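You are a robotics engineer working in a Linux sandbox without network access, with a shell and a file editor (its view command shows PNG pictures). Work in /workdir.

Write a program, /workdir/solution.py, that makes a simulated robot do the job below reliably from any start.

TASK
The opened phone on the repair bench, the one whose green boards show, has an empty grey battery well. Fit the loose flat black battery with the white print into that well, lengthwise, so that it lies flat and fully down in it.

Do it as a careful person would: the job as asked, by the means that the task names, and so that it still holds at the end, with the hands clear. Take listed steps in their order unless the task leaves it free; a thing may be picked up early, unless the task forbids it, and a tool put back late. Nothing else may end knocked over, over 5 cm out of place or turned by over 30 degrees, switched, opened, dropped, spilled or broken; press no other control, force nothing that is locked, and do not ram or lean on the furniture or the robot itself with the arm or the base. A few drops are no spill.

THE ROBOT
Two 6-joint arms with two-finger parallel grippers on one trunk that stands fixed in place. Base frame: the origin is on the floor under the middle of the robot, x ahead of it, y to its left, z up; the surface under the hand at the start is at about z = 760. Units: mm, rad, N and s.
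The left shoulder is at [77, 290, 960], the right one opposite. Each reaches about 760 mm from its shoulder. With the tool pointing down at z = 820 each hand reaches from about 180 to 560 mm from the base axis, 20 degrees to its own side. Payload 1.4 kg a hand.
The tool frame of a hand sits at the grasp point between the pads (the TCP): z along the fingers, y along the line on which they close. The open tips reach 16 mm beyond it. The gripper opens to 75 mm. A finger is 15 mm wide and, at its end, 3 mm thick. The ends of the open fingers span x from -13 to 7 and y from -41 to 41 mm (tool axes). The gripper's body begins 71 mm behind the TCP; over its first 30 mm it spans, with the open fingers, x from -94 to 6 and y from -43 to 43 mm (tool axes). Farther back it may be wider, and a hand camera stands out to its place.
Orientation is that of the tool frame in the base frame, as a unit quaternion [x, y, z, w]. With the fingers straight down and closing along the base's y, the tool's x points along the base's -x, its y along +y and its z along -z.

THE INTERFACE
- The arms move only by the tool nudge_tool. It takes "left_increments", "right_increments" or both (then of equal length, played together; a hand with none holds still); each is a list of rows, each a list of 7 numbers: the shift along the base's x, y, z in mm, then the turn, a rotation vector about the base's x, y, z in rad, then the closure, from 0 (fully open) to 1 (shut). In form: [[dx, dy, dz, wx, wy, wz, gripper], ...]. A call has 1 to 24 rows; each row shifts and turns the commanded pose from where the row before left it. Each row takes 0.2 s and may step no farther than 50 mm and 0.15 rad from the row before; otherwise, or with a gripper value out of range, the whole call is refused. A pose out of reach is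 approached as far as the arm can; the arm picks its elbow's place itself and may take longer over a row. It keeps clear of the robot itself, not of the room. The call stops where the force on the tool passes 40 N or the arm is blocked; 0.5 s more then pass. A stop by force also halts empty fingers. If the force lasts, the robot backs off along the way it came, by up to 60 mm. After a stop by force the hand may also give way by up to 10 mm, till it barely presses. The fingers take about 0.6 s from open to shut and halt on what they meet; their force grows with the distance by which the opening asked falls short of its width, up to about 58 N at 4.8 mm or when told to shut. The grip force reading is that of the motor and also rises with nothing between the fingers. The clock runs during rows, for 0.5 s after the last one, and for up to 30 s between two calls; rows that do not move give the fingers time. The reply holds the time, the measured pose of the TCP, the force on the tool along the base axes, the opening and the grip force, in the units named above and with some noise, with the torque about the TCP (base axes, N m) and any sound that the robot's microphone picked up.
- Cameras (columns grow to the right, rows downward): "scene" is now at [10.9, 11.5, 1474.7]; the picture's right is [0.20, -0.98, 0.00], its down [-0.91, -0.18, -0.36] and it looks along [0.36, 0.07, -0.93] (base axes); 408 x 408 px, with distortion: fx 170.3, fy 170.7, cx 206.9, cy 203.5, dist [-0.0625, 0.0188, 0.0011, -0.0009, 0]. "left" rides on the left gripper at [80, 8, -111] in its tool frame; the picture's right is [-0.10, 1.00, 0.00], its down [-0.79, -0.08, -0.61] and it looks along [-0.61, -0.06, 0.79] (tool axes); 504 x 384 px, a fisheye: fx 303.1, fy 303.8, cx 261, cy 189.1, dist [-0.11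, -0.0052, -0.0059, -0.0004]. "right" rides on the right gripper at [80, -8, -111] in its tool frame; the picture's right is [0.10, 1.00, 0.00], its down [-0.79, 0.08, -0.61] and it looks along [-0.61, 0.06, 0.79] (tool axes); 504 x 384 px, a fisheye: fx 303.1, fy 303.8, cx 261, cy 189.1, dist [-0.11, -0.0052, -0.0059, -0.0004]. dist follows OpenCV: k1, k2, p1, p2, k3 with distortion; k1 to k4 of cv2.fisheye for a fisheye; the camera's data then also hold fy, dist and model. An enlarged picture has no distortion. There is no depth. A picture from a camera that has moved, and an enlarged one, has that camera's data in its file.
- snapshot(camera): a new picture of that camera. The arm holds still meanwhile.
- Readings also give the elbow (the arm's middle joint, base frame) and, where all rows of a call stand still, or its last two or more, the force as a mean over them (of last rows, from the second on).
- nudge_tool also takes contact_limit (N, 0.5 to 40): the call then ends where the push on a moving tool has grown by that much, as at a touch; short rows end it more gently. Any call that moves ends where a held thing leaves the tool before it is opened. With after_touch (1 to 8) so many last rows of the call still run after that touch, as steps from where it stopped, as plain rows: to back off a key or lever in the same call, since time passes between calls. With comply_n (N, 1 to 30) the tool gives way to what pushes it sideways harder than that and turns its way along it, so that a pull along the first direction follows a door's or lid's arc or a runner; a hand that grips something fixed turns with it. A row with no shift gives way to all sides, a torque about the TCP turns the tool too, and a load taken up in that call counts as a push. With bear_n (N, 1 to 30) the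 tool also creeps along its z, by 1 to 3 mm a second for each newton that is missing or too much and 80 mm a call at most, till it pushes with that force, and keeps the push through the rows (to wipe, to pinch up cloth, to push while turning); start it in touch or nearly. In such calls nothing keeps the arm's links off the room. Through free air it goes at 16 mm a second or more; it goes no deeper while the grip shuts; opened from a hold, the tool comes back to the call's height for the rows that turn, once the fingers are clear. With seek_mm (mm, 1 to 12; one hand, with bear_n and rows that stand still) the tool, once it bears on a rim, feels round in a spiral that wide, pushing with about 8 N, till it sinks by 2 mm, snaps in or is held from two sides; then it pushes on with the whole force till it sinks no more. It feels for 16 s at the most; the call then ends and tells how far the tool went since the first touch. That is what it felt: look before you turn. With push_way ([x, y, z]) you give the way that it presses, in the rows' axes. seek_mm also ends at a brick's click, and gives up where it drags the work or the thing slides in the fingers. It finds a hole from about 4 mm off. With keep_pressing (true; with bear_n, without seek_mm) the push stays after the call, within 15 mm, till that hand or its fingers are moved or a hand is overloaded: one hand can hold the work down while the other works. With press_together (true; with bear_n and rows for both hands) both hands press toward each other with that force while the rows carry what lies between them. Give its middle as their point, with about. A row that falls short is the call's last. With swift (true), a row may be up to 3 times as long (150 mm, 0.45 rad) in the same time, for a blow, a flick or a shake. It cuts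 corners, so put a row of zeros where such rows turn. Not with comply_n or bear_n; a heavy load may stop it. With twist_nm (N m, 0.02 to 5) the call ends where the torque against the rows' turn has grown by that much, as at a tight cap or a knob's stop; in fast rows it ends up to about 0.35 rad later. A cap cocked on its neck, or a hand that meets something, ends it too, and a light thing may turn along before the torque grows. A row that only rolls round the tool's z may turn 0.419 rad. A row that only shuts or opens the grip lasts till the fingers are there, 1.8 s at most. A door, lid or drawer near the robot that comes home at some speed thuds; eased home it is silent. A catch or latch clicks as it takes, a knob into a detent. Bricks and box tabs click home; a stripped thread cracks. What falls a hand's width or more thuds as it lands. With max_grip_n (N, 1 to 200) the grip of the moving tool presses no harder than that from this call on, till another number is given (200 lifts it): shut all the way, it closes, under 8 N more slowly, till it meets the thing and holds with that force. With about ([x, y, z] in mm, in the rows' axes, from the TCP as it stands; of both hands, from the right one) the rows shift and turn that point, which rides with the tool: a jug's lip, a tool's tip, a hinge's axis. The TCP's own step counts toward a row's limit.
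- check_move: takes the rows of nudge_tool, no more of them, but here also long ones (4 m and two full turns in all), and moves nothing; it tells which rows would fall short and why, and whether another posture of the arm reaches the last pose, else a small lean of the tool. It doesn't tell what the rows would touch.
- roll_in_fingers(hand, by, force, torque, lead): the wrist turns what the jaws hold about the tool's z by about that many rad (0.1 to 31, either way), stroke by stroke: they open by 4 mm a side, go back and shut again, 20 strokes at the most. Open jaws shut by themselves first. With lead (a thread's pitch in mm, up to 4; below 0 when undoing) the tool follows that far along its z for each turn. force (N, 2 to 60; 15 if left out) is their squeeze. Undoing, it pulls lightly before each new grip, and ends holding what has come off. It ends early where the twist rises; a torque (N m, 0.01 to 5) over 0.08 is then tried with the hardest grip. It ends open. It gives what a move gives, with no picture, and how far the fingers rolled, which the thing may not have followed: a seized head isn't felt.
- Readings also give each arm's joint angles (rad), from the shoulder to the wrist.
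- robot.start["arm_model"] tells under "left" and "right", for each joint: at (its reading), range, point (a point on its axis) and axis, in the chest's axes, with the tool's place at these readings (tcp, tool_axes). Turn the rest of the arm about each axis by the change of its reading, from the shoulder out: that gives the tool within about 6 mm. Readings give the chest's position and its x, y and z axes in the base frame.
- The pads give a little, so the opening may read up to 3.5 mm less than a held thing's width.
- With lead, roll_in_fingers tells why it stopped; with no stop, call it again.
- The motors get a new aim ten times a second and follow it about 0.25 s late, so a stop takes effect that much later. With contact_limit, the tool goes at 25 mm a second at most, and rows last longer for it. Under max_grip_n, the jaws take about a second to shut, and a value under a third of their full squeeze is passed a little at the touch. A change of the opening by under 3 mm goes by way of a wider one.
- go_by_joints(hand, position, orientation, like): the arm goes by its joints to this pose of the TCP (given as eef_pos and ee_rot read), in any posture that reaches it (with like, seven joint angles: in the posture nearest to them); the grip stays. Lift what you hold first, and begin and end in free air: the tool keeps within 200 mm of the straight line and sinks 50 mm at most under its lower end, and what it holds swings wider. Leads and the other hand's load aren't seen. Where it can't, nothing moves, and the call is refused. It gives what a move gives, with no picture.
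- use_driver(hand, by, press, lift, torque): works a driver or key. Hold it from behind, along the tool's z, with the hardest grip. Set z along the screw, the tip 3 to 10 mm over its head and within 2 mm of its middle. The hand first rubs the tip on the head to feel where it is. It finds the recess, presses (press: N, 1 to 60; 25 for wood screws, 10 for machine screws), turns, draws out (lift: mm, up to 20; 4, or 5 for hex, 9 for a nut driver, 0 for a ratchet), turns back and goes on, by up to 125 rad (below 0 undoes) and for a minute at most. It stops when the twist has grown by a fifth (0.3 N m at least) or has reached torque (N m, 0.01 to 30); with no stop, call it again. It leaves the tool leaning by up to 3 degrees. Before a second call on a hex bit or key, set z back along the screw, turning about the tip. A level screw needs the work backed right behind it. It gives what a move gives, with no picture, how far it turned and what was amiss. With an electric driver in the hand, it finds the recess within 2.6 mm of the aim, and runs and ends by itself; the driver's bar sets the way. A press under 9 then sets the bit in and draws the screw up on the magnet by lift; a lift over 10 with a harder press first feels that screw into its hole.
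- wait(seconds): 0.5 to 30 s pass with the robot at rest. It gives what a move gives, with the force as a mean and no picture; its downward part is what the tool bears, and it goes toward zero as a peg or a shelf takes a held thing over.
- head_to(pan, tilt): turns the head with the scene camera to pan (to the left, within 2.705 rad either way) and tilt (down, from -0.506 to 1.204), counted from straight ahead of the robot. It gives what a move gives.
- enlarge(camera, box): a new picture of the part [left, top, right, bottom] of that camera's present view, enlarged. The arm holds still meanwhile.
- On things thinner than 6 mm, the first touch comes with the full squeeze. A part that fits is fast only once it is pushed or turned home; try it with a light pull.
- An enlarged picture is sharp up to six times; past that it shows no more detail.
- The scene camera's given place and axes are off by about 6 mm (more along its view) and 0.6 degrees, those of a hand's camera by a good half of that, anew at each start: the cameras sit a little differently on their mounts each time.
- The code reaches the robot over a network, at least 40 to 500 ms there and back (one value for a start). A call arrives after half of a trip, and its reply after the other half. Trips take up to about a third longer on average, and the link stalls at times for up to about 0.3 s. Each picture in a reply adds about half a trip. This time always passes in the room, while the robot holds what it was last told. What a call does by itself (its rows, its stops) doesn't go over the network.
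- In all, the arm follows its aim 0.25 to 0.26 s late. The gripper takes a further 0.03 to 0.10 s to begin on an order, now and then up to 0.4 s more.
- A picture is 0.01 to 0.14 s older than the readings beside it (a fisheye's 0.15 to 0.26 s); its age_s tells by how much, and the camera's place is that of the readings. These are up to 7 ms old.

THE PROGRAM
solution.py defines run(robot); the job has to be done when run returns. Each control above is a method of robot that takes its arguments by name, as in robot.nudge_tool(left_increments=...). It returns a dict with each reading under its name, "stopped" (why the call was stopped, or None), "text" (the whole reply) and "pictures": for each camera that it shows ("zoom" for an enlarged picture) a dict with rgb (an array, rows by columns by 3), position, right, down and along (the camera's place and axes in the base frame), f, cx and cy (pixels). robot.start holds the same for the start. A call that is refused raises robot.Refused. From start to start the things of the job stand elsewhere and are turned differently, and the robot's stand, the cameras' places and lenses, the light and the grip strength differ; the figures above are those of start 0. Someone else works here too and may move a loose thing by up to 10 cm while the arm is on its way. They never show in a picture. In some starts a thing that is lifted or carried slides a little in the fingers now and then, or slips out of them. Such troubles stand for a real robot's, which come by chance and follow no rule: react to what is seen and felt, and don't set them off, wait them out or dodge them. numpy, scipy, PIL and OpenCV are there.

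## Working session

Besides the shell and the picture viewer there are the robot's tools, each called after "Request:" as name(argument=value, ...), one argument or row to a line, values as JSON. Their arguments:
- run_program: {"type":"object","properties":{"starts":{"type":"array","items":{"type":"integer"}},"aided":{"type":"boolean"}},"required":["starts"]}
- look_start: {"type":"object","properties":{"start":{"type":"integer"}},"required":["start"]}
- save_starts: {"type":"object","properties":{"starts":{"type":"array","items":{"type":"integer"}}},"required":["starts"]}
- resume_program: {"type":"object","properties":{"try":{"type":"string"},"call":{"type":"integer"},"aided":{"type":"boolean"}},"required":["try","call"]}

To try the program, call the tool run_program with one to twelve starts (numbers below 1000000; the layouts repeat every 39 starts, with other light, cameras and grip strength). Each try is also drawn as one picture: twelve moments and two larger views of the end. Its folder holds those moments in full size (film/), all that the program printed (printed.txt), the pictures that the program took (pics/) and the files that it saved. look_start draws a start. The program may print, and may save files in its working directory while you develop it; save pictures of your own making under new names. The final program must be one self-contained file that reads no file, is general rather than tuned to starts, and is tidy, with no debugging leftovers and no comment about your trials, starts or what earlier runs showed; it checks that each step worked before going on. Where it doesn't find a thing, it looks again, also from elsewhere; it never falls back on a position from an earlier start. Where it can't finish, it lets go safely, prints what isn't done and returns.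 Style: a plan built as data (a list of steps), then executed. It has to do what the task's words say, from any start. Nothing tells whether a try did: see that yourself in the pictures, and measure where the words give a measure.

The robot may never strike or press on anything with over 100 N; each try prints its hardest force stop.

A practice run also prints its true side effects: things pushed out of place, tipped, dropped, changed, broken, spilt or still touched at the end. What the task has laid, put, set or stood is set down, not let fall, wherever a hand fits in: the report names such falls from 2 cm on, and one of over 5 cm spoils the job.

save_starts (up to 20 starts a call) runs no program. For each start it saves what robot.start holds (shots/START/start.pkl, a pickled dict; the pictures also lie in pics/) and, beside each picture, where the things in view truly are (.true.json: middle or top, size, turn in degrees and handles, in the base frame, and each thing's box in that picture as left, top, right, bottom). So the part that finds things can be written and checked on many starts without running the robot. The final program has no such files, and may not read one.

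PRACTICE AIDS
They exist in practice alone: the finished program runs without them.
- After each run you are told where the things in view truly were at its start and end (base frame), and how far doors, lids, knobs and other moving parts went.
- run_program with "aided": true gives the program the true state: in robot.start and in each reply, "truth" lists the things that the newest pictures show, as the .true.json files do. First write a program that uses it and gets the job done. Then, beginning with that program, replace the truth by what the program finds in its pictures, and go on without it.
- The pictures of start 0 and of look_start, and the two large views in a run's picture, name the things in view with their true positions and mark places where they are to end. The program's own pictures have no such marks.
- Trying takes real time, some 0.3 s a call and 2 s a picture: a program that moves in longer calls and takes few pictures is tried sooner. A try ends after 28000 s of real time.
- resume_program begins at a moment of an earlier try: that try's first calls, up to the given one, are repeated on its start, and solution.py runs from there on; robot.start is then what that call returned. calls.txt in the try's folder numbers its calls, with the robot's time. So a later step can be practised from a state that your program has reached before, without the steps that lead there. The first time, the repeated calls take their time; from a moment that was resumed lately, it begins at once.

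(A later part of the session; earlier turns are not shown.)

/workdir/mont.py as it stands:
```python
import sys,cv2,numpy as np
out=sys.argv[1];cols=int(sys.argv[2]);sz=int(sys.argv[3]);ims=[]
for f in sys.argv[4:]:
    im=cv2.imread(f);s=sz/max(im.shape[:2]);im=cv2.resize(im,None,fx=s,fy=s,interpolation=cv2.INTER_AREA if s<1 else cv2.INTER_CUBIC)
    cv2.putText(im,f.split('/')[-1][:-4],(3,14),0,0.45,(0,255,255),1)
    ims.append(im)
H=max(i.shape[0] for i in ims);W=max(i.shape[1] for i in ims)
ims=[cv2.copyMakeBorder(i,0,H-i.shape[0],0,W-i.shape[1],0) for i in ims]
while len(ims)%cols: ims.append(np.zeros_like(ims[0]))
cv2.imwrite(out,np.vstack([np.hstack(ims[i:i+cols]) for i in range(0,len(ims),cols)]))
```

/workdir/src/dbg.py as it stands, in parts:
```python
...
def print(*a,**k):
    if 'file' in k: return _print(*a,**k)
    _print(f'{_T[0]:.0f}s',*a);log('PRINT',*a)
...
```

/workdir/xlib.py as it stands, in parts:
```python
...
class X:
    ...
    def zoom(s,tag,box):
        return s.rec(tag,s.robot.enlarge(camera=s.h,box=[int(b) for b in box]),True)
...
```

Request:
run_program(
  starts=[3,24,5,13],
  aided=true,
)

```text
start 3: the program ran to its end; ended at 505 s after 370 calls; force stops 0; side effects: none; picture: runs/013_start3/film.png
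truly, at the start (base frame, mm): fitted battery middle [437.0, -150.0, 762.0], turned 156.0 degrees; phone battery well top [373.0, 65.0, 762.0], turned 135.0 degrees; opened phone middle [382.0, 57.0, 763.0], turned 135.0 degrees; steel parts dish middle [481.0, 163.0, 768.0], turned 135.0 degrees; flux tin lid middle [343.0, 315.0, 776.0], turned 135.0 degrees; flux tin middle [343.0, 315.0, 768.0], turned 135.0 degrees; nylon spudger middle [429.0, 316.0, 762.0], turned 137.0 degrees; straight tweezers leg middle [537.0, 208.0, 764.0], turned to -0.0 degrees (shut 0.0, open 2.0); straight tweezers middle [529.0, 216.0, 761.0], turned 133.0 degrees; SIM card tray middle [509.0, 296.0, 764.0], turned 136.0 degrees; yellow screen cloth middle [582.0, 70.0, 761.0]; opening pick middle [449.0, 363.0, 763.0], turned -175.0 degrees; SIM card tray middle [532.0, 307.0, 764.0], turned 138.0 degrees; opening pick middle [495.0, 367.0, 763.0], turned 135.0 degrees; speaker module middle [394.0, 415.0, 765.0], turned 125.0 degrees; SIM card tray middle [551.0, 321.0, 764.0], turned 124.0 degrees
truly, at the end (base frame, mm): fitted battery middle [526.0, -155.0, 762.0], turned 157.0 degrees; phone battery well top [373.0, 65.0, 762.0], turned 135.0 degrees; inner cover middle [594.0, -255.0, 761.0], turned 135.0 degrees; cracked screen glass middle [672.0, -71.0, 769.0], turned -134.0 degrees; cracked phone middle [672.0, -71.0, 764.0], turned -134.0 degrees; glass dish middle [247.0, 445.0, 775.0], turned 135.0 degrees; flux tin lid middle [343.0, 315.0, 776.0], turned 135.0 degrees; yellow screen cloth middle [582.0, 70.0, 761.0]; flux tin middle [343.0, 315.0, 768.0], turned 135.0 degrees; opened phone middle [382.0, 57.0, 763.0], turned 135.0 degrees; suction cup middle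 [350.0, 487.0, 781.0], turned 165.0 degrees; speaker module middle [394.0, 415.0, 765.0], turned 125.0 degrees; corroded main board middle [728.0, 7.0, 761.0], turned 129.0 degrees; battery tester middle [159.0, 513.0, 767.0], turned 135.0 degrees; camera module middle [421.0, 431.0, 765.0], turned 155.0 degrees; nylon spudger middle [429.0, 316.0, 762.0], turned 137.0 degrees
truly, parts that move: straight tweezers leg turns from 0 (shut) to 2 (open) degrees: -0 at the start, -0 to -0 on the way, -0 at the end; battery test button slides from 0 (shut) to 2 (open) mm: -0 at the start, -0 to -0 on the way, -0 at the end
17s Could not pick up the battery: the battery does not show clearly.
43s Could not carry the battery over the well: the phone is not where it was.
90s Could not carry the battery over the well: the phone is not where it was.
138s Could not carry the battery over the well: the phone is not where it was.
184s Could not carry the battery over the well: the phone is not where it was.
231s Could not carry the battery over the well: the phone is not where it was.
277s Could not carry the battery over the well: the phone is not where it was.
325s Could not carry the battery over the well: the phone is not where it was.
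371s Could not carry the battery over the well: the phone is not where it was.
415s Could not pick up the battery: stopped in row 5 (right hand): the held thing left the tool.
439s Could not carry the battery over the well: the phone is not where it was.
487s Could not carry the battery over the well: the phone is not where it was.
505s Not done: could not carry the battery over the well.

start 24: the program ran to its end; ended at 223 s after 160 calls; force stops 0; side effects: none; picture: runs/013_start24/film.png
truly, at the start (base frame, mm): fitted battery middle [445.0, -115.0, 762.0], turned 148.0 degrees; phone battery well top [373.0, 65.0, 762.0], turned 135.0 degrees; opened phone middle [382.0, 57.0, 763.0], turned 135.0 degrees; steel parts dish middle [481.0, 163.0, 768.0], turned 135.0 degrees; flux tin lid middle [343.0, 315.0, 776.0], turned 135.0 degrees; flux tin middle [343.0, 315.0, 768.0], turned 135.0 degrees; straight tweezers leg middle [537.0, 208.0, 764.0], turned to -0.0 degrees (shut 0.0, open 2.0); straight tweezers middle [529.0, 216.0, 761.0], turned 133.0 degrees; nylon spudger middle [429.0, 316.0, 762.0], turned 137.0 degrees; yellow screen cloth middle [582.0, 70.0, 761.0]; SIM card tray middle [509.0, 296.0, 764.0], turned 136.0 degrees; opening pick middle [449.0, 363.0, 763.0], turned -175.0 degrees; SIM card tray middle [532.0, 307.0, 764.0], turned 138.0 degrees; opening pick middle [495.0, 367.0, 763.0], turned 135.0 degrees; SIM card tray middle [551.0, 321.0, 764.0], turned 124.0 degrees; speaker module middle [394.0, 415.0, 765.0], turned 125.0 degrees
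truly, at the end (base frame, mm): fitted battery middle [374.0, 65.0, 764.0], turned 135.0 degrees; phone battery well top [373.0, 65.0, 762.0], turned 135.0 degrees; glass dish middle [247.0, 445.0, 775.0], turned 135.0 degrees; flux tin lid middle [343.0, 315.0, 776.0], turned 135.0 degrees; flux tin middle [343.0, 315.0, 768.0], turned 135.0 degrees; suction cup middle [350.0, 487.0, 781.0], turned 165.0 degrees; speaker module middle [394.0, 415.0, 765.0], turned 125.0 degrees; battery tester middle [159.0, 513.0, 767.0], turned 135.0 degrees; camera module middle [421.0, 431.0, 765.0], turned 155.0 degrees; nylon spudger middle [429.0, 316.0, 762.0], turned 137.0 degrees; opening pick middle [449.0, 363.0, 763.0], turned -175.0 degrees; opening pick middle [495.0, 367.0, 763.0], turned 135.0 degrees; green bottle cap middle [493.0, 423.0, 766.0], turned 135.0 degrees; dark parts pot middle [368.0, 612.0, 778.0], turned 135.0 degrees; white cleaning brush middle [447.0, 571.0, 770.0], turned -117.0 degrees; white opening pick middle [505.0, 459.0, 763.0], turned 147.0 degrees
truly, parts that move: straight tweezers leg turns from 0 (shut) to 2 (open) degrees: -0 at the start, -0 to -0 on the way, -0 at the end; battery test button slides from 0 (shut) to 2 (open) mm: -0 at the start, -0 to -0 on the way, -0 at the end
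17s Could not pick up the battery: the battery does not show clearly.
20s While letting go and looking again: the battery does not show clearly.
23s While letting go and looking again: the battery does not show clearly.
26s While letting go and looking again: the battery does not show clearly.
54s Could not carry the battery over the well: the phone is not where it was.
103s Could not carry the battery over the well: the phone is not where it was.
152s Could not carry the battery over the well: the phone is not where it was.
222s Done: the battery lies flat in the well.

start 5: the program ran to its end; ended at 588 s after 375 calls; force stops 0; side effects: none; picture: runs/013_start5/film.png
truly, at the start (base frame, mm): fitted battery middle [518.0, -13.0, 762.0], turned 9.0 degrees; phone battery well top [409.0, 101.0, 762.0], turned 135.0 degrees; flux tin lid middle [378.0, 350.0, 776.0], turned 135.0 degrees; flux tin middle [378.0, 350.0, 768.0], turned 135.0 degrees; opened phone middle [417.0, 92.0, 763.0], turned 135.0 degrees; steel parts dish middle [516.0, 198.0, 768.0], turned 135.0 degrees; nylon spudger middle [465.0, 351.0, 762.0], turned 137.0 degrees; opening pick middle [484.0, 399.0, 763.0], turned -175.0 degrees; SIM card tray middle [544.0, 331.0, 764.0], turned 136.0 degrees; straight tweezers leg middle [572.0, 243.0, 764.0], turned to -0.0 degrees (shut 0.0, open 2.0); straight tweezers middle [564.0, 252.0, 761.0], turned 133.0 degrees; speaker module middle [429.0, 450.0, 765.0], turned 125.0 degrees; glass dish middle [283.0, 481.0, 775.0], turned 135.0 degrees; SIM card tray middle [567.0, 342.0, 764.0], turned 138.0 degrees; opening pick middle [531.0, 402.0, 763.0], turned 135.0 degrees; camera module middle [457.0,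 466.0, 765.0], turned 155.0 degrees
truly, at the end (base frame, mm): fitted battery middle [488.0, 30.0, 768.0], turned -3.0 degrees; phone battery well top [412.0, 92.0, 762.0], turned 128.0 degrees; opened phone middle [420.0, 82.0, 763.0], turned 128.0 degrees; yellow screen cloth middle [618.0, 105.0, 761.0]; steel parts dish middle [516.0, 198.0, 768.0], turned 135.0 degrees; straight tweezers leg middle [572.0, 243.0, 764.0], turned to -0.0 degrees (shut 0.0, open 2.0); straight tweezers middle [564.0, 252.0, 761.0], turned 133.0 degrees; cracked screen glass middle [707.0, -35.0, 769.0], turned -134.0 degrees; sticky main board middle [742.0, 148.0, 761.0], turned 145.0 degrees; inner cover middle [629.0, -219.0, 761.0], turned 135.0 degrees; SIM card tray middle [544.0, 331.0, 764.0], turned 136.0 degrees; SIM card tray middle [567.0, 342.0, 764.0], turned 138.0 degrees; nylon spudger middle [465.0, 351.0, 762.0], turned 137.0 degrees; flux tin lid middle [378.0, 350.0, 776.0], turned 135.0 degrees; flux tin middle [378.0, 350.0, 768.0], turned 135.0 degrees; opening pick middle [484.0, 399.0, 763.0], turned -175.0 degrees
truly, parts that move: straight tweezers leg turns from 0 (shut) to 2 (open) degrees: -0 at the start, -0 to -0 on the way, -0 at the end; battery test button slides from 0 (shut) to 2 (open) mm: -0 at the start, -0 to -0 on the way, -0 at the end
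39s Could not lower the battery's far end into the well: the phone does not show clearly.
87s Could not carry the battery over the well: the phone is not where it was.
152s Could not lower the battery's far end into the well: the phone does not show clearly.
200s Could not carry the battery over the well: the phone is not where it was.
258s Could not lower the battery's far end into the well: the phone does not show clearly.
301s Could not carry the battery over the well: the phone is not where it was.
364s Could not carry the battery over the well: stopped in row 7 (left hand): the held thing left the tool.
368s While letting go and looking again: the battery is not where it was.
411s Could not carry the battery over the well: the phone is not where it was.
472s Could not pick up the battery: stopped in row 5 (left hand): the held thing left the tool.
480s Could not pick up the battery: the battery does not show clearly.
512s Could not carry the battery over the well: the phone is not where it was.
568s Could not carry the battery over the well: the phone is not where it was.
587s Not done: could not carry the battery over the well.

start 13: the program ran to its end; ended at 276 s after 142 calls; force stops 0; side effects: none; picture: runs/013_start13/film.png
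truly, at the start (base frame, mm): fitted battery middle [608.0, -100.0, 762.0], turned -47.0 degrees; phone battery well top [444.0, 65.0, 762.0], turned 135.0 degrees; opened phone middle [453.0, 57.0, 763.0], turned 135.0 degrees; flux tin lid middle [414.0, 315.0, 776.0], turned 135.0 degrees; flux tin middle [414.0, 315.0, 768.0], turned 135.0 degrees; inner cover middle [665.0, -255.0, 761.0], turned 135.0 degrees; steel parts dish middle [552.0, 163.0, 768.0], turned 135.0 degrees; nylon spudger middle [500.0, 316.0, 762.0], turned 137.0 degrees
truly, at the end (base frame, mm): fitted battery middle [454.0, 56.0, 764.0], turned -46.0 degrees; phone battery well top [453.0, 56.0, 762.0], turned 134.0 degrees; glass dish middle [318.0, 445.0, 775.0], turned 135.0 degrees; battery tester middle [230.0, 513.0, 767.0], turned 135.0 degrees; flux tin lid middle [414.0, 315.0, 776.0], turned 135.0 degrees; flux tin middle [414.0, 315.0, 768.0], turned 135.0 degrees; battery test button middle [232.0, 559.0, 775.0], slid to -0.0 (shut 0.0, open 2.0); suction cup middle [421.0, 487.0, 781.0], turned 165.0 degrees; speaker module middle [465.0, 415.0, 765.0], turned 125.0 degrees; camera module middle [492.0, 431.0, 765.0], turned 155.0 degrees; nylon spudger middle [500.0, 316.0, 762.0], turned 137.0 degrees; opening pick middle [520.0, 363.0, 763.0], turned -175.0 degrees; dark parts pot middle [439.0, 612.0, 778.0], turned 135.0 degrees; opening pick middle [566.0, 367.0, 763.0], turned 135.0 degrees; blue flux brush middle [484.0, 594.0, 766.0], turned 140.0 degrees; green bottle cap middle [564.0, 423.0, 766.0], turned 135.0 degrees
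truly, parts that move: battery test button slides from 0 (shut) to 2 (open) mm: -0 at the start, -0 to -0 on the way, -0 at the end; straight tweezers leg turns from 0 (shut) to 2 (open) degrees: -0 at the start, -0 to -0 on the way, -0 at the end
155s Could not carry the battery over the well: the phone is not where it was.
196s Could not pick up the battery: the battery does not show clearly.
276s Done: the battery lies flat in the well.
```

```bash
cd /workdir && ls runs/013_start3; head -40 runs/013_start3/log.txt | cut -c1-200; echo; head -24 runs/013_start24/log.txt | cut -c1-200; echo ...; tail -32 runs/013_start24/log.txt | cut -c1-220
```

```text
calls.txt
film
film.png
log.txt
pics
printed.txt
solution.py
   0.0 STEP find the phone and the battery
   5.1   search phone 300 1.53 [380.   70.  136.5]
   5.1   search battery 300 1.03 [ 446. -142.  156.]
   5.1   grasp ('right', 336, 10, 107, 38)
   5.1 STEP pick up the battery
   5.1   grasp ('right', 336, 10, 107, 38)
  14.8   search battery 130 1.1 [ 437.1 -142.4  156. ]
  14.8   B [ 438.8 -142.5  763.9  156.1    0.8   -2.3] tips [-4.   6.1 51.2  0.4 -9.3 -2. ] [1. 1. 1. 1.]
  17.3   printsearch 25 0.33 [ 439.3 -133.9   66.1]
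  17.3 PRINT Could not pick up the battery: the battery does not show clearly.
  17.3 RECOVER
  21.4   search battery 130 0.73 [ 521.9 -137.7  156.1]
  21.4   printsearch 130 0.76 [ 522.3 -136.8  156.1]
  21.4   B [ 519.6 -136.6  768.4  155.5    0.9   -2.5] tips [-71.3 -39.2  48.2   0.6  -9.5  -0.5] [0.3 1.  1.  1. ]
  21.4   grasp ('right', 336, 10, 38, 38)
  21.4 STEP pick up the battery
  21.4   grasp ('right', 336, 10, 38, 38)
  26.3   search battery 130 1.11 [ 519.6 -136.6  155.5]
  26.3   B [ 519.9 -137.3  764.5  155.5    1.    -2.3] tips [-9.5  2.  51.9  0.6 -9.  -2.3] [1. 1. 1. 1.]
  28.9   B [ 519.1 -138.5  765.   155.5    1.1   -2.4] tips [ -0.4   0.7  19.6   0.2 -10.   -0.3] [1. 1. 1. 1.]
  30.3   B [ 518.4 -138.7  764.9  155.5    1.1   -2.4] tips [  1.5   1.7   8.6  -0.  -10.2   0.3] [1. 1. 1. 1.]
  32.9   b [ 518.2 -138.9  764.6  155.5    1.1   -2.4] tips [  1.4   1.5  -2.   -0.1 -10.2   0.4] open 74.8 F [0.9 1.9 4.6]
  36.7   b [ 518.2 -137.3  764.6  155.7    1.1   -2.3] tips [  1.7   0.1  -2.   -0.3 -10.1   0.4] open 62.2 F [-2.2 -0.9  2.4]
  39.0   b [ 516.3 -138.4  790.   155.5    0.6   -2.1] tips [  1.7   0.1  -2.   -0.3 -10.1   0.4] open 62.2 F [-0.6 -0.2 -3.2]
  39.0 STEP carry the battery over the well
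  42.8   search phone 35 1.1 [369.9  76.8 136.5]
  42.8   phone misfit [0.4 1.  0.6 0.  0.  0.  1.  1.  0.  0.2 0.  0.6] [0.6 0.5 0.6 0.  0.  0.5 0.  0.  0.1 0.2 0.  0. ]
  42.8   search phone 130 1.1 [369.9  76.8 136.5]
  42.8   phone misfit [0.5 1.  0.6 0.  0.  0.  1.  1.  0.  0.2 0.  0.6] [0.5 1.  0.6 0.  0.  0.  1.  1.  0.  0.2 0.  0.6]
  42.8   search phone 130 1.1 [369.9  76.8 136.5]
  42.8   phone misfit [0.6 0.5 0.2 0.  1.  0.6 1.  0.2 0.1 0.3 0.4 0. ] [0.6 0.5 0.2 0.  1.  0.5 1.  0.3 0.2 0.3 0.4 0. ]
  42.8 PRINT Could not carry the battery over the well: the phone is not where it was.
  42.8 RECOVER
  51.7     push [ 0.  0. -5.] 0
  52.9     push [ 0.  0. -5.] 0
  60.8   search battery 130 1.11 [ 521.  -136.5  155.7]
  60.8   B [ 521.4 -137.1  765.9  156.1    1.    -2.4] tips [-2.3 -3.7 44.5 -0.2 -8.1 -2.4] [1. 1. 1. 1.]
  60.8 STEP find the phone and the battery
  65.5   search phone 300 1.53 [380.   70.  136.5]
  65.5   grasp ('right', 336, 10, 37, 38)

   0.0 STEP find the phone and the battery
   6.0   search phone 300 1.57 [380.  62. 135.]
   6.0   search battery 300 1.09 [ 452.  -120.   148.5]
   6.0   grasp ('right', 328, 10, 93, 44)
   6.0 STEP pick up the battery
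   6.0   grasp ('right', 328, 10, 93, 44)
  17.1   search battery 130 1.04 [380.7 -83.3 145.5]
  17.1 PRINT Could not pick up the battery: the battery does not show clearly.
  17.1 RECOVER
  20.3   search battery 130 1.04 [368.5 -79.8 145.5]
  20.3 PRINT While letting go and looking again: the battery does not show clearly.
  20.3 RECOVER
  23.3   search battery 130 1.04 [368.5 -79.8 145.5]
  23.3 PRINT While letting go and looking again: the battery does not show clearly.
  23.3 RECOVER
  26.5   search battery 130 1.04 [368.5 -79.8 145.5]
  26.5 PRINT While letting go and looking again: the battery does not show clearly.
  26.5   grasp ('left', 326, 10, 36, 81)
  26.5 STEP pick up the battery
  26.5   grasp ('left', 326, 10, 36, 81)
  37.8   search battery 130 1.09 [ 361.5 -104.1  145.5]
  37.8   B [ 361.6 -103.6  767.4  146.5    1.1    0.2] tips [-16.3  24.3  48.4  -1.2  -8.9   0.4] [1. 1. 1. 1.]
  41.0   B [ 360.4 -104.1  767.9  146.6    1.2    0.2] tips [  3.3   0.8  20.7  -0.2 -10.   -0.1] [1. 1. 1. 1.]
  42.5   B [ 360.3 -104.1  768.7  146.6    1.3    0.2] tips [-0.7  0.8  3.9  0.2 -9.9  0.1] [1. 1. 1. 1.]
...
 167.1   B [ 360.4 -107.4  768.6  147.1    1.2    0.2] tips [ 1.2  1.4 43.  -0.1 -8.8  0.6] [1. 1. 1. 1.]
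 167.1 STEP find the phone and the battery
 173.3   search phone 300 1.57 [380.  62. 135.]
 173.3   grasp ('right', 327, 10, 129, 44)
 173.3 STEP pick up the battery
 173.3   grasp ('right', 327, 10, 129, 44)
 180.8   search battery 130 1.08 [364.  -83.5 144.1]
 180.8   B [364.4 -83.8 765.9 145.2   1.6  -5. ] tips [ -0.5 -18.2  49.6   2.5  -8.1  -5.1] [1. 1. 1. 1.]
 183.4   B [361.8 -83.6 766.2 145.2   1.5  -5.1] tips [  1.3   0.2  21.4   0.1 -10.   -0.4] [1. 1. 1. 1.]
 184.9   B [360.2 -84.8 765.6 145.2   1.6  -5.2] tips [ 0.7  1.8  4.9 -0.1 -9.9  0.3] [1. 1. 1. 1.]
 187.1   b [360.3 -85.5 765.8 145.1   1.6  -5.2] tips [  0.4   1.5  -1.6  -0.  -10.    0.2] open 75.1 F [0.1 0.6 4.9]
 190.6   b [360.9 -84.1 766.  145.5   1.6  -5.1] tips [  0.4   0.1  -1.6  -0.3 -10.    0.3] open 62.0 F [ 0.3 -1.   5.5]
 192.9   b [357.4 -85.9 791.9 145.5   1.4  -4.3] tips [  0.4   0.1  -1.6  -0.3 -10.    0.3] open 62.0 F [-0.6 -0.2 -2.6]
 192.9 STEP carry the battery over the well
 195.9   search phone 35 1.0 [368.7  87.5 132. ]
 195.9 STEP lower the battery's far end into the well
 198.0   P [371.   86.5 766.5 133. ] E [36.  -0.2 12.9  0.1 10.9  0.3] B [-5.1 -0.3 24.2] tips [  0.4   0.1  -1.6 -10. ] F [-0.   5.  -1.3] lead [-0.9  1.9  8.1] 0.92
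 200.0   P [370.4  86.2 765.5 133.1] E [36.1 -1.3 11.8 -0.  10.9  0.2] B [-5.  -1.3 23.1] tips [  0.4   0.1  -1.6 -10. ] F [-1.1 -4.6  0.8] lead [ 0.4  1.1 -1.5] 0.94
 202.6   P [369.9  85.7 764.9 133.1] E [36.1 -0.4  2.4 -0.1 10.8  0.1] B [-5.1 -0.4 13.6] tips [ 0.4  0.1 -1.6 -9.8] F [ 0.2 -8.1  2.6] lead [ 0.6  1.1 -3.9] 0.93
 202.6 STEP slide the battery up to the end wall
 202.6     push [ 4.   0.2 -0. ] 0
 205.0   P [370.4  85.4 765.  133.1] E [38.2  0.6  2.3 -0.  10.8  0.3] B [-2.9  0.6 13.5] tips [ 0.4  0.1 -1.6 -9.8] F [ 0.2 -2.9  1.2] lead [ 1.8  0.2 -3.8] 0.92
 205.0     push [ 4.  -0.3 -0. ] 0
 207.3   P [370.5  85.5 765.1 133.1] E [41.5  0.6  2.2 -0.1 10.8  0.3] B [ 0.3  0.6 13.4] tips [ 0.4  0.1 -1.6 -9.8] F [-0.9 -3.7  2.4] lead [ 2.6 -0.3 -3.8] 0.92
 207.3     push [ 3.7 -0.3 -0. ] 0
 209.4   P [370.8  85.3 765.2 133. ] E [42.8  0.6  2.2  0.1 11.1  0.4] B [ 1.8  0.5 13.6] tips [ 0.4  0.1 -1.6 -9.8] F [ 0.  -1.2  1.3] lead [ 4.6 -0.5 -4.1] 0.92
 209.4 STEP let the battery down
 213.7 STEP get the battery flat and fully down
 213.7   P [371.6  86.4 766.5 133.1] E [43.1  0.6  2.1  0.1  0.6  0.3] B [0.6 0.5 5.8] tips [ 5.1 -1.4 17.7  0.7] F [-0.1  3.7 -2. ] lead [0.6 5.  9.4] 0.94
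 213.7 STEP take the hand away
 216.2   P [371.9  88.4 766.6 133.2] E [43.1  0.6  2.1  0.2  0.7  0.4] B [0.6 0.5 5.9] tips [ 4.9 -2.8 40.   0.7] F [ 0.9  0.  -1.7] lead [-0.1  5.4 11.4] 0.91
 222.5 PRINT Done: the battery lies flat in the well.
```

```bash
cd /workdir && cat runs/013_start13/log.txt | cut -c1-190 | grep -v "push"
```

```text
   0.0 STEP find the phone and the battery
   6.6   search phone 300 1.6 [444.   56.  133.5]
   6.6   search battery 300 1.1 [ 606. -112.  -45.]
   6.6   grasp None
   6.6 STEP draw the battery within reach
  19.8   uncalibrated [-1]
  19.8   search battery 130 0.79 [614.5 -86.5 -39. ]
  19.8   B [604.1 -91.  774.1 -42.   -1.8   3.4] tips [ -7.5 -54.7  38.3  60.9 -26.1   0.1] [1.  1.  0.9 1. ]
  35.3   b [604.9 -94.9 772.5 -42.   -2.1   3.4] tips [ -2.3   4.4  15.2  62.9 -30.1   0.1] open 40.0 F [-5.6 -2.7  0.9]
  38.1   b [605.7 -97.9 772.4 -42.4  -2.    3.3] tips [ -2.2   2.5   7.7  63.4 -30.2   0. ] open 40.0 F [0.6 1.4 1.5]
  41.1   b [605.4 -98.3 772.1 -42.4  -2.1   3.2] tips [  0.6   3.7   2.5  63.1 -30.6   0.1] open 40.0 F [0.8 1.2 1.5]
  46.4   b [604.2 -98.8 772.7 -42.5  -2.3   3.1] tips [  0.5   3.2   1.9  63.  -33.2   0.4] open 40.0 F [5.2 3.  2.3]
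  50.1   b [ 590.5 -104.   772.5  -42.7   -2.2    3.1] tips [  0.2   2.5   1.9  63.2 -33.1   0.4] open 40.0 F [5.7 2.6 0.5]
  53.6   b [ 577.6 -108.5  772.3  -43.    -2.2    3. ] tips [ -0.    2.    1.9  63.5 -33.2   0.4] open 40.0 F [6.3 2.4 1.3]
  57.4   b [ 564.9 -112.8  772.2  -43.5   -2.2    3. ] tips [ -0.3   1.5   1.9  64.  -33.2   0.4] open 40.0 F [4.8 1.6 1.4]
  61.1   b [ 552.  -116.9  772.1  -43.9   -2.2    3. ] tips [ -0.6   0.9   1.9  64.5 -33.2   0.3] open 40.0 F [4.8 1.3 0.9]
  64.7   b [ 540.8 -120.6  772.2  -44.3   -2.1    3.1] tips [ -0.9   0.4   1.9  64.9 -33.3   0.3] open 40.0 F [4.9 0.6 1.4]
  69.6   grasp ('right', -44, 20, 32, 3)
  69.6 STEP pick up the battery
  69.6   grasp ('right', -44, 20, 32, 3)
  75.5   search battery 130 1.09 [ 542.1 -116.3  -44.3]
  75.5   B [ 543.  -116.   765.2  -44.9    1.     2.1] tips [-18.9  -3.8  49.4   1.6 -21.   -2.5] [1. 1. 1. 1.]
  80.2   B [ 542.6 -118.6  766.2  -44.8    0.6    2.3] tips [ -0.4   2.8  18.5  -0.  -19.8  -0.1] [1. 1. 1. 1.]
  82.5   B [ 542.4 -119.   766.5  -44.8    0.6    2.3] tips [  0.2  -0.7   4.7  -0.  -19.7  -0.3] [1. 1. 1. 1.]
  85.8   b [ 541.3 -117.   765.9  -44.6    0.5    2.2] tips [ -0.   -1.8  -1.2  -0.  -19.8  -0.2] open 74.7 F [-0.7  0.5  3.1]
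  90.0   b [ 541.9 -117.   765.8  -44.6    0.5    2.2] tips [  0.6   0.   -1.4  -0.2 -19.9   0.3] open 62.2 F [-1.6 -2.4  2.1]
  93.1   b [ 538.4 -118.2  788.4  -44.5    0.9    1.4] tips [  0.6   0.   -1.5  -0.2 -19.9   0.3] open 62.2 F [-0.1 -0.6 -2.4]
  93.1 STEP set the battery down for the other hand
 120.5 STEP pick up the battery with the other hand
 120.5   grasp ('left', -6, 10, 42, 27)
 132.7   search battery 130 1.07 [393.  -72.1  -5.7]
 132.7   B [395.5 -72.3 764.4  -7.5  -2.    3.5] tips [-20.3  16.8  50.7   2.3  -7.6  -3.6] [1. 1. 1. 1.]
 137.7   B [393.3 -75.7 766.1  -7.6  -2.4   3.5] tips [ 0.6  3.6 20.1 -0.  -9.5  0.1] [1. 1. 1. 1.]
 140.0   B [391.9 -76.5 766.3  -7.5  -2.5   3.4] tips [  1.5   0.6   6.1  -0.1 -10.    0. ] [1. 1. 1. 1.]
 143.3   b [391.7 -76.8 766.2  -7.4  -2.5   3.4] tips [ 0.   0.3 -2.1 -0.1 -9.9  0.1] open 74.9 F [ 2.7 -2.8  4.3]
 147.8   b [391.5 -76.6 765.8  -7.3  -2.5   3.4] tips [  0.4   0.   -2.1  -0.3 -10.1   0.2] open 61.9 F [ 3.7 -3.4  4.6]
 151.1   b [390.5 -75.5 791.8  -6.9  -2.1   3.6] tips [  0.4   0.   -2.1  -0.3 -10.1   0.2] open 61.9 F [ 2.9 -2.2 -1.5]
 151.1 STEP carry the battery over the well
 154.9   search phone 35 0.97 [445.7  65.9 136.5]
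 154.9   phone misfit [0.6 0.1 0.2 1.  1.  1.  1.  1.  0.4 0.  0.4 1. ] [0.5 1.  0.5 0.  0.  0.8 0.  0.  0.  0.5 0.  0. ]
 154.9   search phone 130 0.98 [445.7  65.9 136.5]
 154.9   phone misfit [0.6 0.  0.2 1.  1.  1.  1.  1.  0.4 0.  0.4 1. ] [0.5 1.  0.5 0.  0.  0.8 0.  0.  0.  0.5 0.  0. ]
 154.9   search phone 130 0.98 [445.7  65.9 136.5]
 154.9   phone misfit [0.6 0.1 0.2 1.  1.  1.  1.  1.  0.4 0.  0.4 1. ] [0.5 1.  0.5 0.  0.  0.8 0.  0.  0.  0.5 0.  0. ]
 154.9 PRINT Could not carry the battery over the well: the phone is not where it was.
 154.9 RECOVER
 175.2   search battery 130 1.12 [392.7 -70.8  -7.1]
 175.2   B [393.  -71.6 765.6  -7.4  -2.    3.5] tips [-0.7  1.3 46.1  0.3 -7.1 -2.4] [1. 1. 1. 1.]
 175.2 STEP find the phone and the battery
 182.4   search phone 300 1.6 [444.   56.  133.5]
 182.4   grasp ('left', -7, 20, 61, 69)
 182.4 STEP pick up the battery
 182.4   grasp ('left', -7, 20, 61, 69)
 192.4   search battery 130 1.05 [393.  -71.6  -7.4]
 192.4   B [392.8 -72.3 767.1  -6.8  -2.4   2.8] tips [-18.    3.   51.3   0.6 -17.5  -3.3] [1. 1. 1. 1.]
 196.3   printsearch 25 0.31 [414.4 -59.8 176.2]
 196.3 PRINT Could not pick up the battery: the battery does not show clearly.
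 196.3 RECOVER
 201.2   search battery 130 1.03 [457.6 -86.2  -6.8]
 201.2   B [452.3 -84.9 770.6  -7.   -2.9   2.8] tips [-58.5   4.2  44.2  -0.2 -19.4   0.1] [1. 1. 1. 1.]
 201.2   grasp ('left', -7, 30, 48, 113)
 201.2 STEP pick up the battery
 201.2   grasp ('left', -7, 30, 48, 113)
 206.1   search battery 130 1.03 [458.3 -85.6  -7. ]
 206.1   B [453.1 -84.6 769.4  -6.1  -2.7   2.3] tips [-30.5   2.4  41.8   0.1 -27.1  -2. ] [1. 1. 1. 1.]
 210.4   B [451.  -87.8 768.5  -6.   -2.6   2.2] tips [  2.9   2.7  24.5   0.1 -30.1  -0.2] [1. 1. 1. 1.]
 212.9   B [447.6 -90.7 768.5  -6.3  -2.6   2.2] tips [  2.8   3.6   5.7   0.4 -30.1   0.2] [1. 1. 1. 1.]
 215.8   B [447.4 -90.6 768.8  -6.3  -2.6   2.2] tips [  0.9   0.7   5.4   0.6 -30.   -0.1] [1. 1. 1. 1.]
 218.8   b [447.1 -90.8 768.8  -6.4  -2.6   2.1] tips [  1.   -0.4  -0.8   0.  -30.5   0.2] open 75.0 F [ 3.5 -4.7  4.8]
 223.1   b [447.1 -90.8 768.5  -6.4  -2.6   2.1] tips [  1.    0.   -0.8  -0.2 -30.6   0.4] open 61.9 F [-1.1  2.2  3.5]
 226.3   b [445.5 -88.3 792.1  -6.5  -1.8   2.9] tips [  1.1   0.1  -0.9  -0.2 -30.6   0.4] open 61.9 F [ 0.3  0.6 -2.4]
 226.3 STEP carry the battery over the well
 230.1   search phone 35 0.88 [439.9  63.2 130.5]
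 230.1 STEP lower the battery's far end into the well
 233.5   P [445.9  64.  759.1 137.6] E [32.6  1.7 18.5  0.2  9.3 -1.7] B [-8.8  1.7 28.7] tips [  1.1   0.   -0.9 -30.6] F [-4.7  0.4 -0. ] lead [ 1.3 -0.1 -0.8] 0.77
 236.3   P [445.7  63.5 759.6 137.5] E [35.8 -0.1 10.1  0.1 11.5 -0.1] B [-5.2 -0.2 21.8] tips [  1.1   0.   -0.8 -30.6] F [-2.1 -0.1  0.8] lead [ 0.6  0.2 -1.6] 0.87
 239.6   P [445.6  63.3 759.5 137.5] E [37.2 -0.   2.6 -0.2 10.4  0.2] B [-4.   0.1 13.5] tips [  1.1   0.   -0.9 -30.3] F [ 0.1 -0.2  2.3] lead [-3.1  0.2 -6. ] 0.87
 239.6 STEP slide the battery up to the end wall
 242.4   P [445.3  63.1 759.6 137.5] E [39.9  0.6  2.6 -0.2 10.1  0.2] B [-1.4  0.7 13.3] tips [  1.1   0.   -0.9 -30.2] F [-4.4 -0.1  1.7] lead [-1.6 -0.1 -5.9] 0.87
 245.3   P [445.1  62.7 759.8 137.5] E [42.2  1.1  2.5 -0.2 10.3  0.1] B [ 1.   1.3 13.3] tips [  1.1   0.   -0.9 -30.2] F [-7.  -0.3  2.1] lead [-0.2 -0.5 -6.2] 0.87
 248.1   P [445.4  62.2 759.6 137.4] E [42.2  1.1  2.4 -0.1 10.6  0. ] B [ 1.1  1.2 13.5] tips [  1.1   0.1  -0.9 -30.1] F [-9.2 -1.   1.6] lead [ 2.3 -0.9 -6.2] 0.88
 251.1   P [446.   61.8 760.  137.2] E [42.3  1.1  2.4  0.  10.9 -0. ] B [ 1.2  1.1 13.7] tips [  1.1   0.   -0.9 -29.8] F [-6.4 -0.6  2.9] lead [ 4.3 -1.4 -6.7] 0.88
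 253.8   P [448.   59.6 759.9 137.1] E [42.4  1.1  2.4  0.  10.   0. ] B [ 1.1  1.  13. ] tips [  1.1   0.   -1.  -28.8] F [-5.9  1.3  2. ] lead [ 4.4 -1.7 -6. ] 0.88
 256.5   P [450.8  56.7 760.2 137. ] E [42.4  1.   2.5  0.   9.4  0.1] B [ 1.   0.9 12.7] tips [  1.1   0.   -1.  -28.4] F [-7.9  0.5  0.6] lead [ 3.4 -1.9 -6.1] 0.88
 259.4   P [453.7  53.  760.1 137. ] E [42.4  0.8  2.5  0.   9.   0.1] B [ 1.   0.8 12.4] tips [  1.2   0.1  -1.  -28.4] F [-5.2  1.1  1.2] lead [ 1.5 -1.5 -5.9] 0.88
 259.4 STEP let the battery down
 265.7 STEP get the battery flat and fully down
 265.7   printsearch 25 0.73 [448.3  59.3 -41. ]
 265.7   P [454.7  53.4 760.5 136.9] E [42.5  0.8  2.5 -0.   0.2 -0.1] B [0.  0.8 5.9] tips [  2.8   0.1  14.8 -19. ] F [ 0.8 -0.  -2.7] lead [3.1 0.5 8.5] 0.92
 265.7 STEP take the hand away
 270.1   P [455.1  55.4 760.4 137. ] E [42.6  0.7  2.5 -0.   0.2 -0.1] B [0.1 0.8 6. ] tips [  2.5  -0.1  37.4 -19.1] F [ 0.6  0.2 -1.6] lead [3.3 0.3 8.8] 0.92
 276.0 PRINT Done: the battery lies flat in the well.
```

```bash
cd /workdir && cat > pk.py <<'EOF'
import sys,glob,json,os
run=sys.argv[1]
fs=sorted(glob.glob(f'runs/{run}/pics/*zoom.json'))
calls=[l.split() for l in open(f'runs/{run}/calls.txt')]
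ts=[float(c[1]) for c in calls if c[3]=='enlarge']
lo,hi=float(sys.argv[2]),float(sys.argv[3])
print(' '.join(f[:-5]+'.png' for f,t in zip(fs,ts) if lo<=t<=hi))
EOF
ls runs/013_start3/pics | wc -l; grep -c enlarge runs/013_start3/calls.txt; grep -n -m14 -A3 "STEP carry" runs/013_start5/log.txt | head -14 | cut -c1-200; A=$(python pk.py 013_start3 42 47); B=$(python pk.py 013_start13 154 158); C=$(python pk.py 013_start5 30 41); D=$(python pk.py 013_start24 19 22); echo $A; echo $B; echo $C; echo $D
```

```text
336
155
15:  32.9 STEP carry the battery over the well
16-  36.6   search phone 35 0.9 [403.4 106.7 127.5]
17-  36.6 STEP lower the battery's far end into the well
18-  39.1   phone misfit [0.5 1.  0.1 0.  1.  0.  0.9 0.  0.  0.7 0.  0. ] [0.5 1.  0.1 0.  1.  0.  0.9 0.  0.  0.8 0.  0. ]
--
43:  83.5 STEP carry the battery over the well
44-  87.3   search phone 35 0.89 [404.6 109.5 128.7]
45-  87.3   phone misfit [0.5 0.8 0.2 0.7 0.1 0.  0.  0.  0.  0.2 0.  0. ] [0.5 0.8 0.2 0.7 0.1 0.  0.  0.  0.  0.2 0.  0. ]
46-  87.3   search phone 130 0.9 [404.6 109.5 128.7]
--
75: 145.8 STEP carry the battery over the well
76- 149.8   search phone 35 0.89 [403.4 106.7 126. ]
77- 149.8 STEP lower the battery's far end into the well
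78- 152.5   phone misfit [0.4 1.  0.1 0.  1.  0.  0.9 0.  0.  0.3 0.  0. ] [0.2 1.  0.1 0.  1.  0.  0.6 1.  0.  0.  0.  0. ]
runs/013_start3/pics/036_zoom.png runs/013_start3/pics/037_zoom.png runs/013_start3/pics/038_zoom.png runs/013_start3/pics/039_zoom.png
runs/013_start13/pics/087_zoom.png runs/013_start13/pics/088_zoom.png runs/013_start13/pics/089_zoom.png
runs/013_start5/pics/022_zoom.png runs/013_start5/pics/024_zoom.png runs/013_start5/pics/027_zoom.png runs/013_start5/pics/028_zoom.png runs/013_start5/pics/030_zoom.png
runs/013_start24/pics/014_zoom.png runs/013_start24/pics/015_zoom.png
```

```bash
cd /workdir && python mont.py v/m.png 3 504 runs/013_start3/pics/{036,037}_zoom.png runs/013_start13/pics/088_zoom.png runs/013_start5/pics/{028,030}_zoom.png runs/013_start24/pics/015_zoom.png
```

```text
(no output)
```

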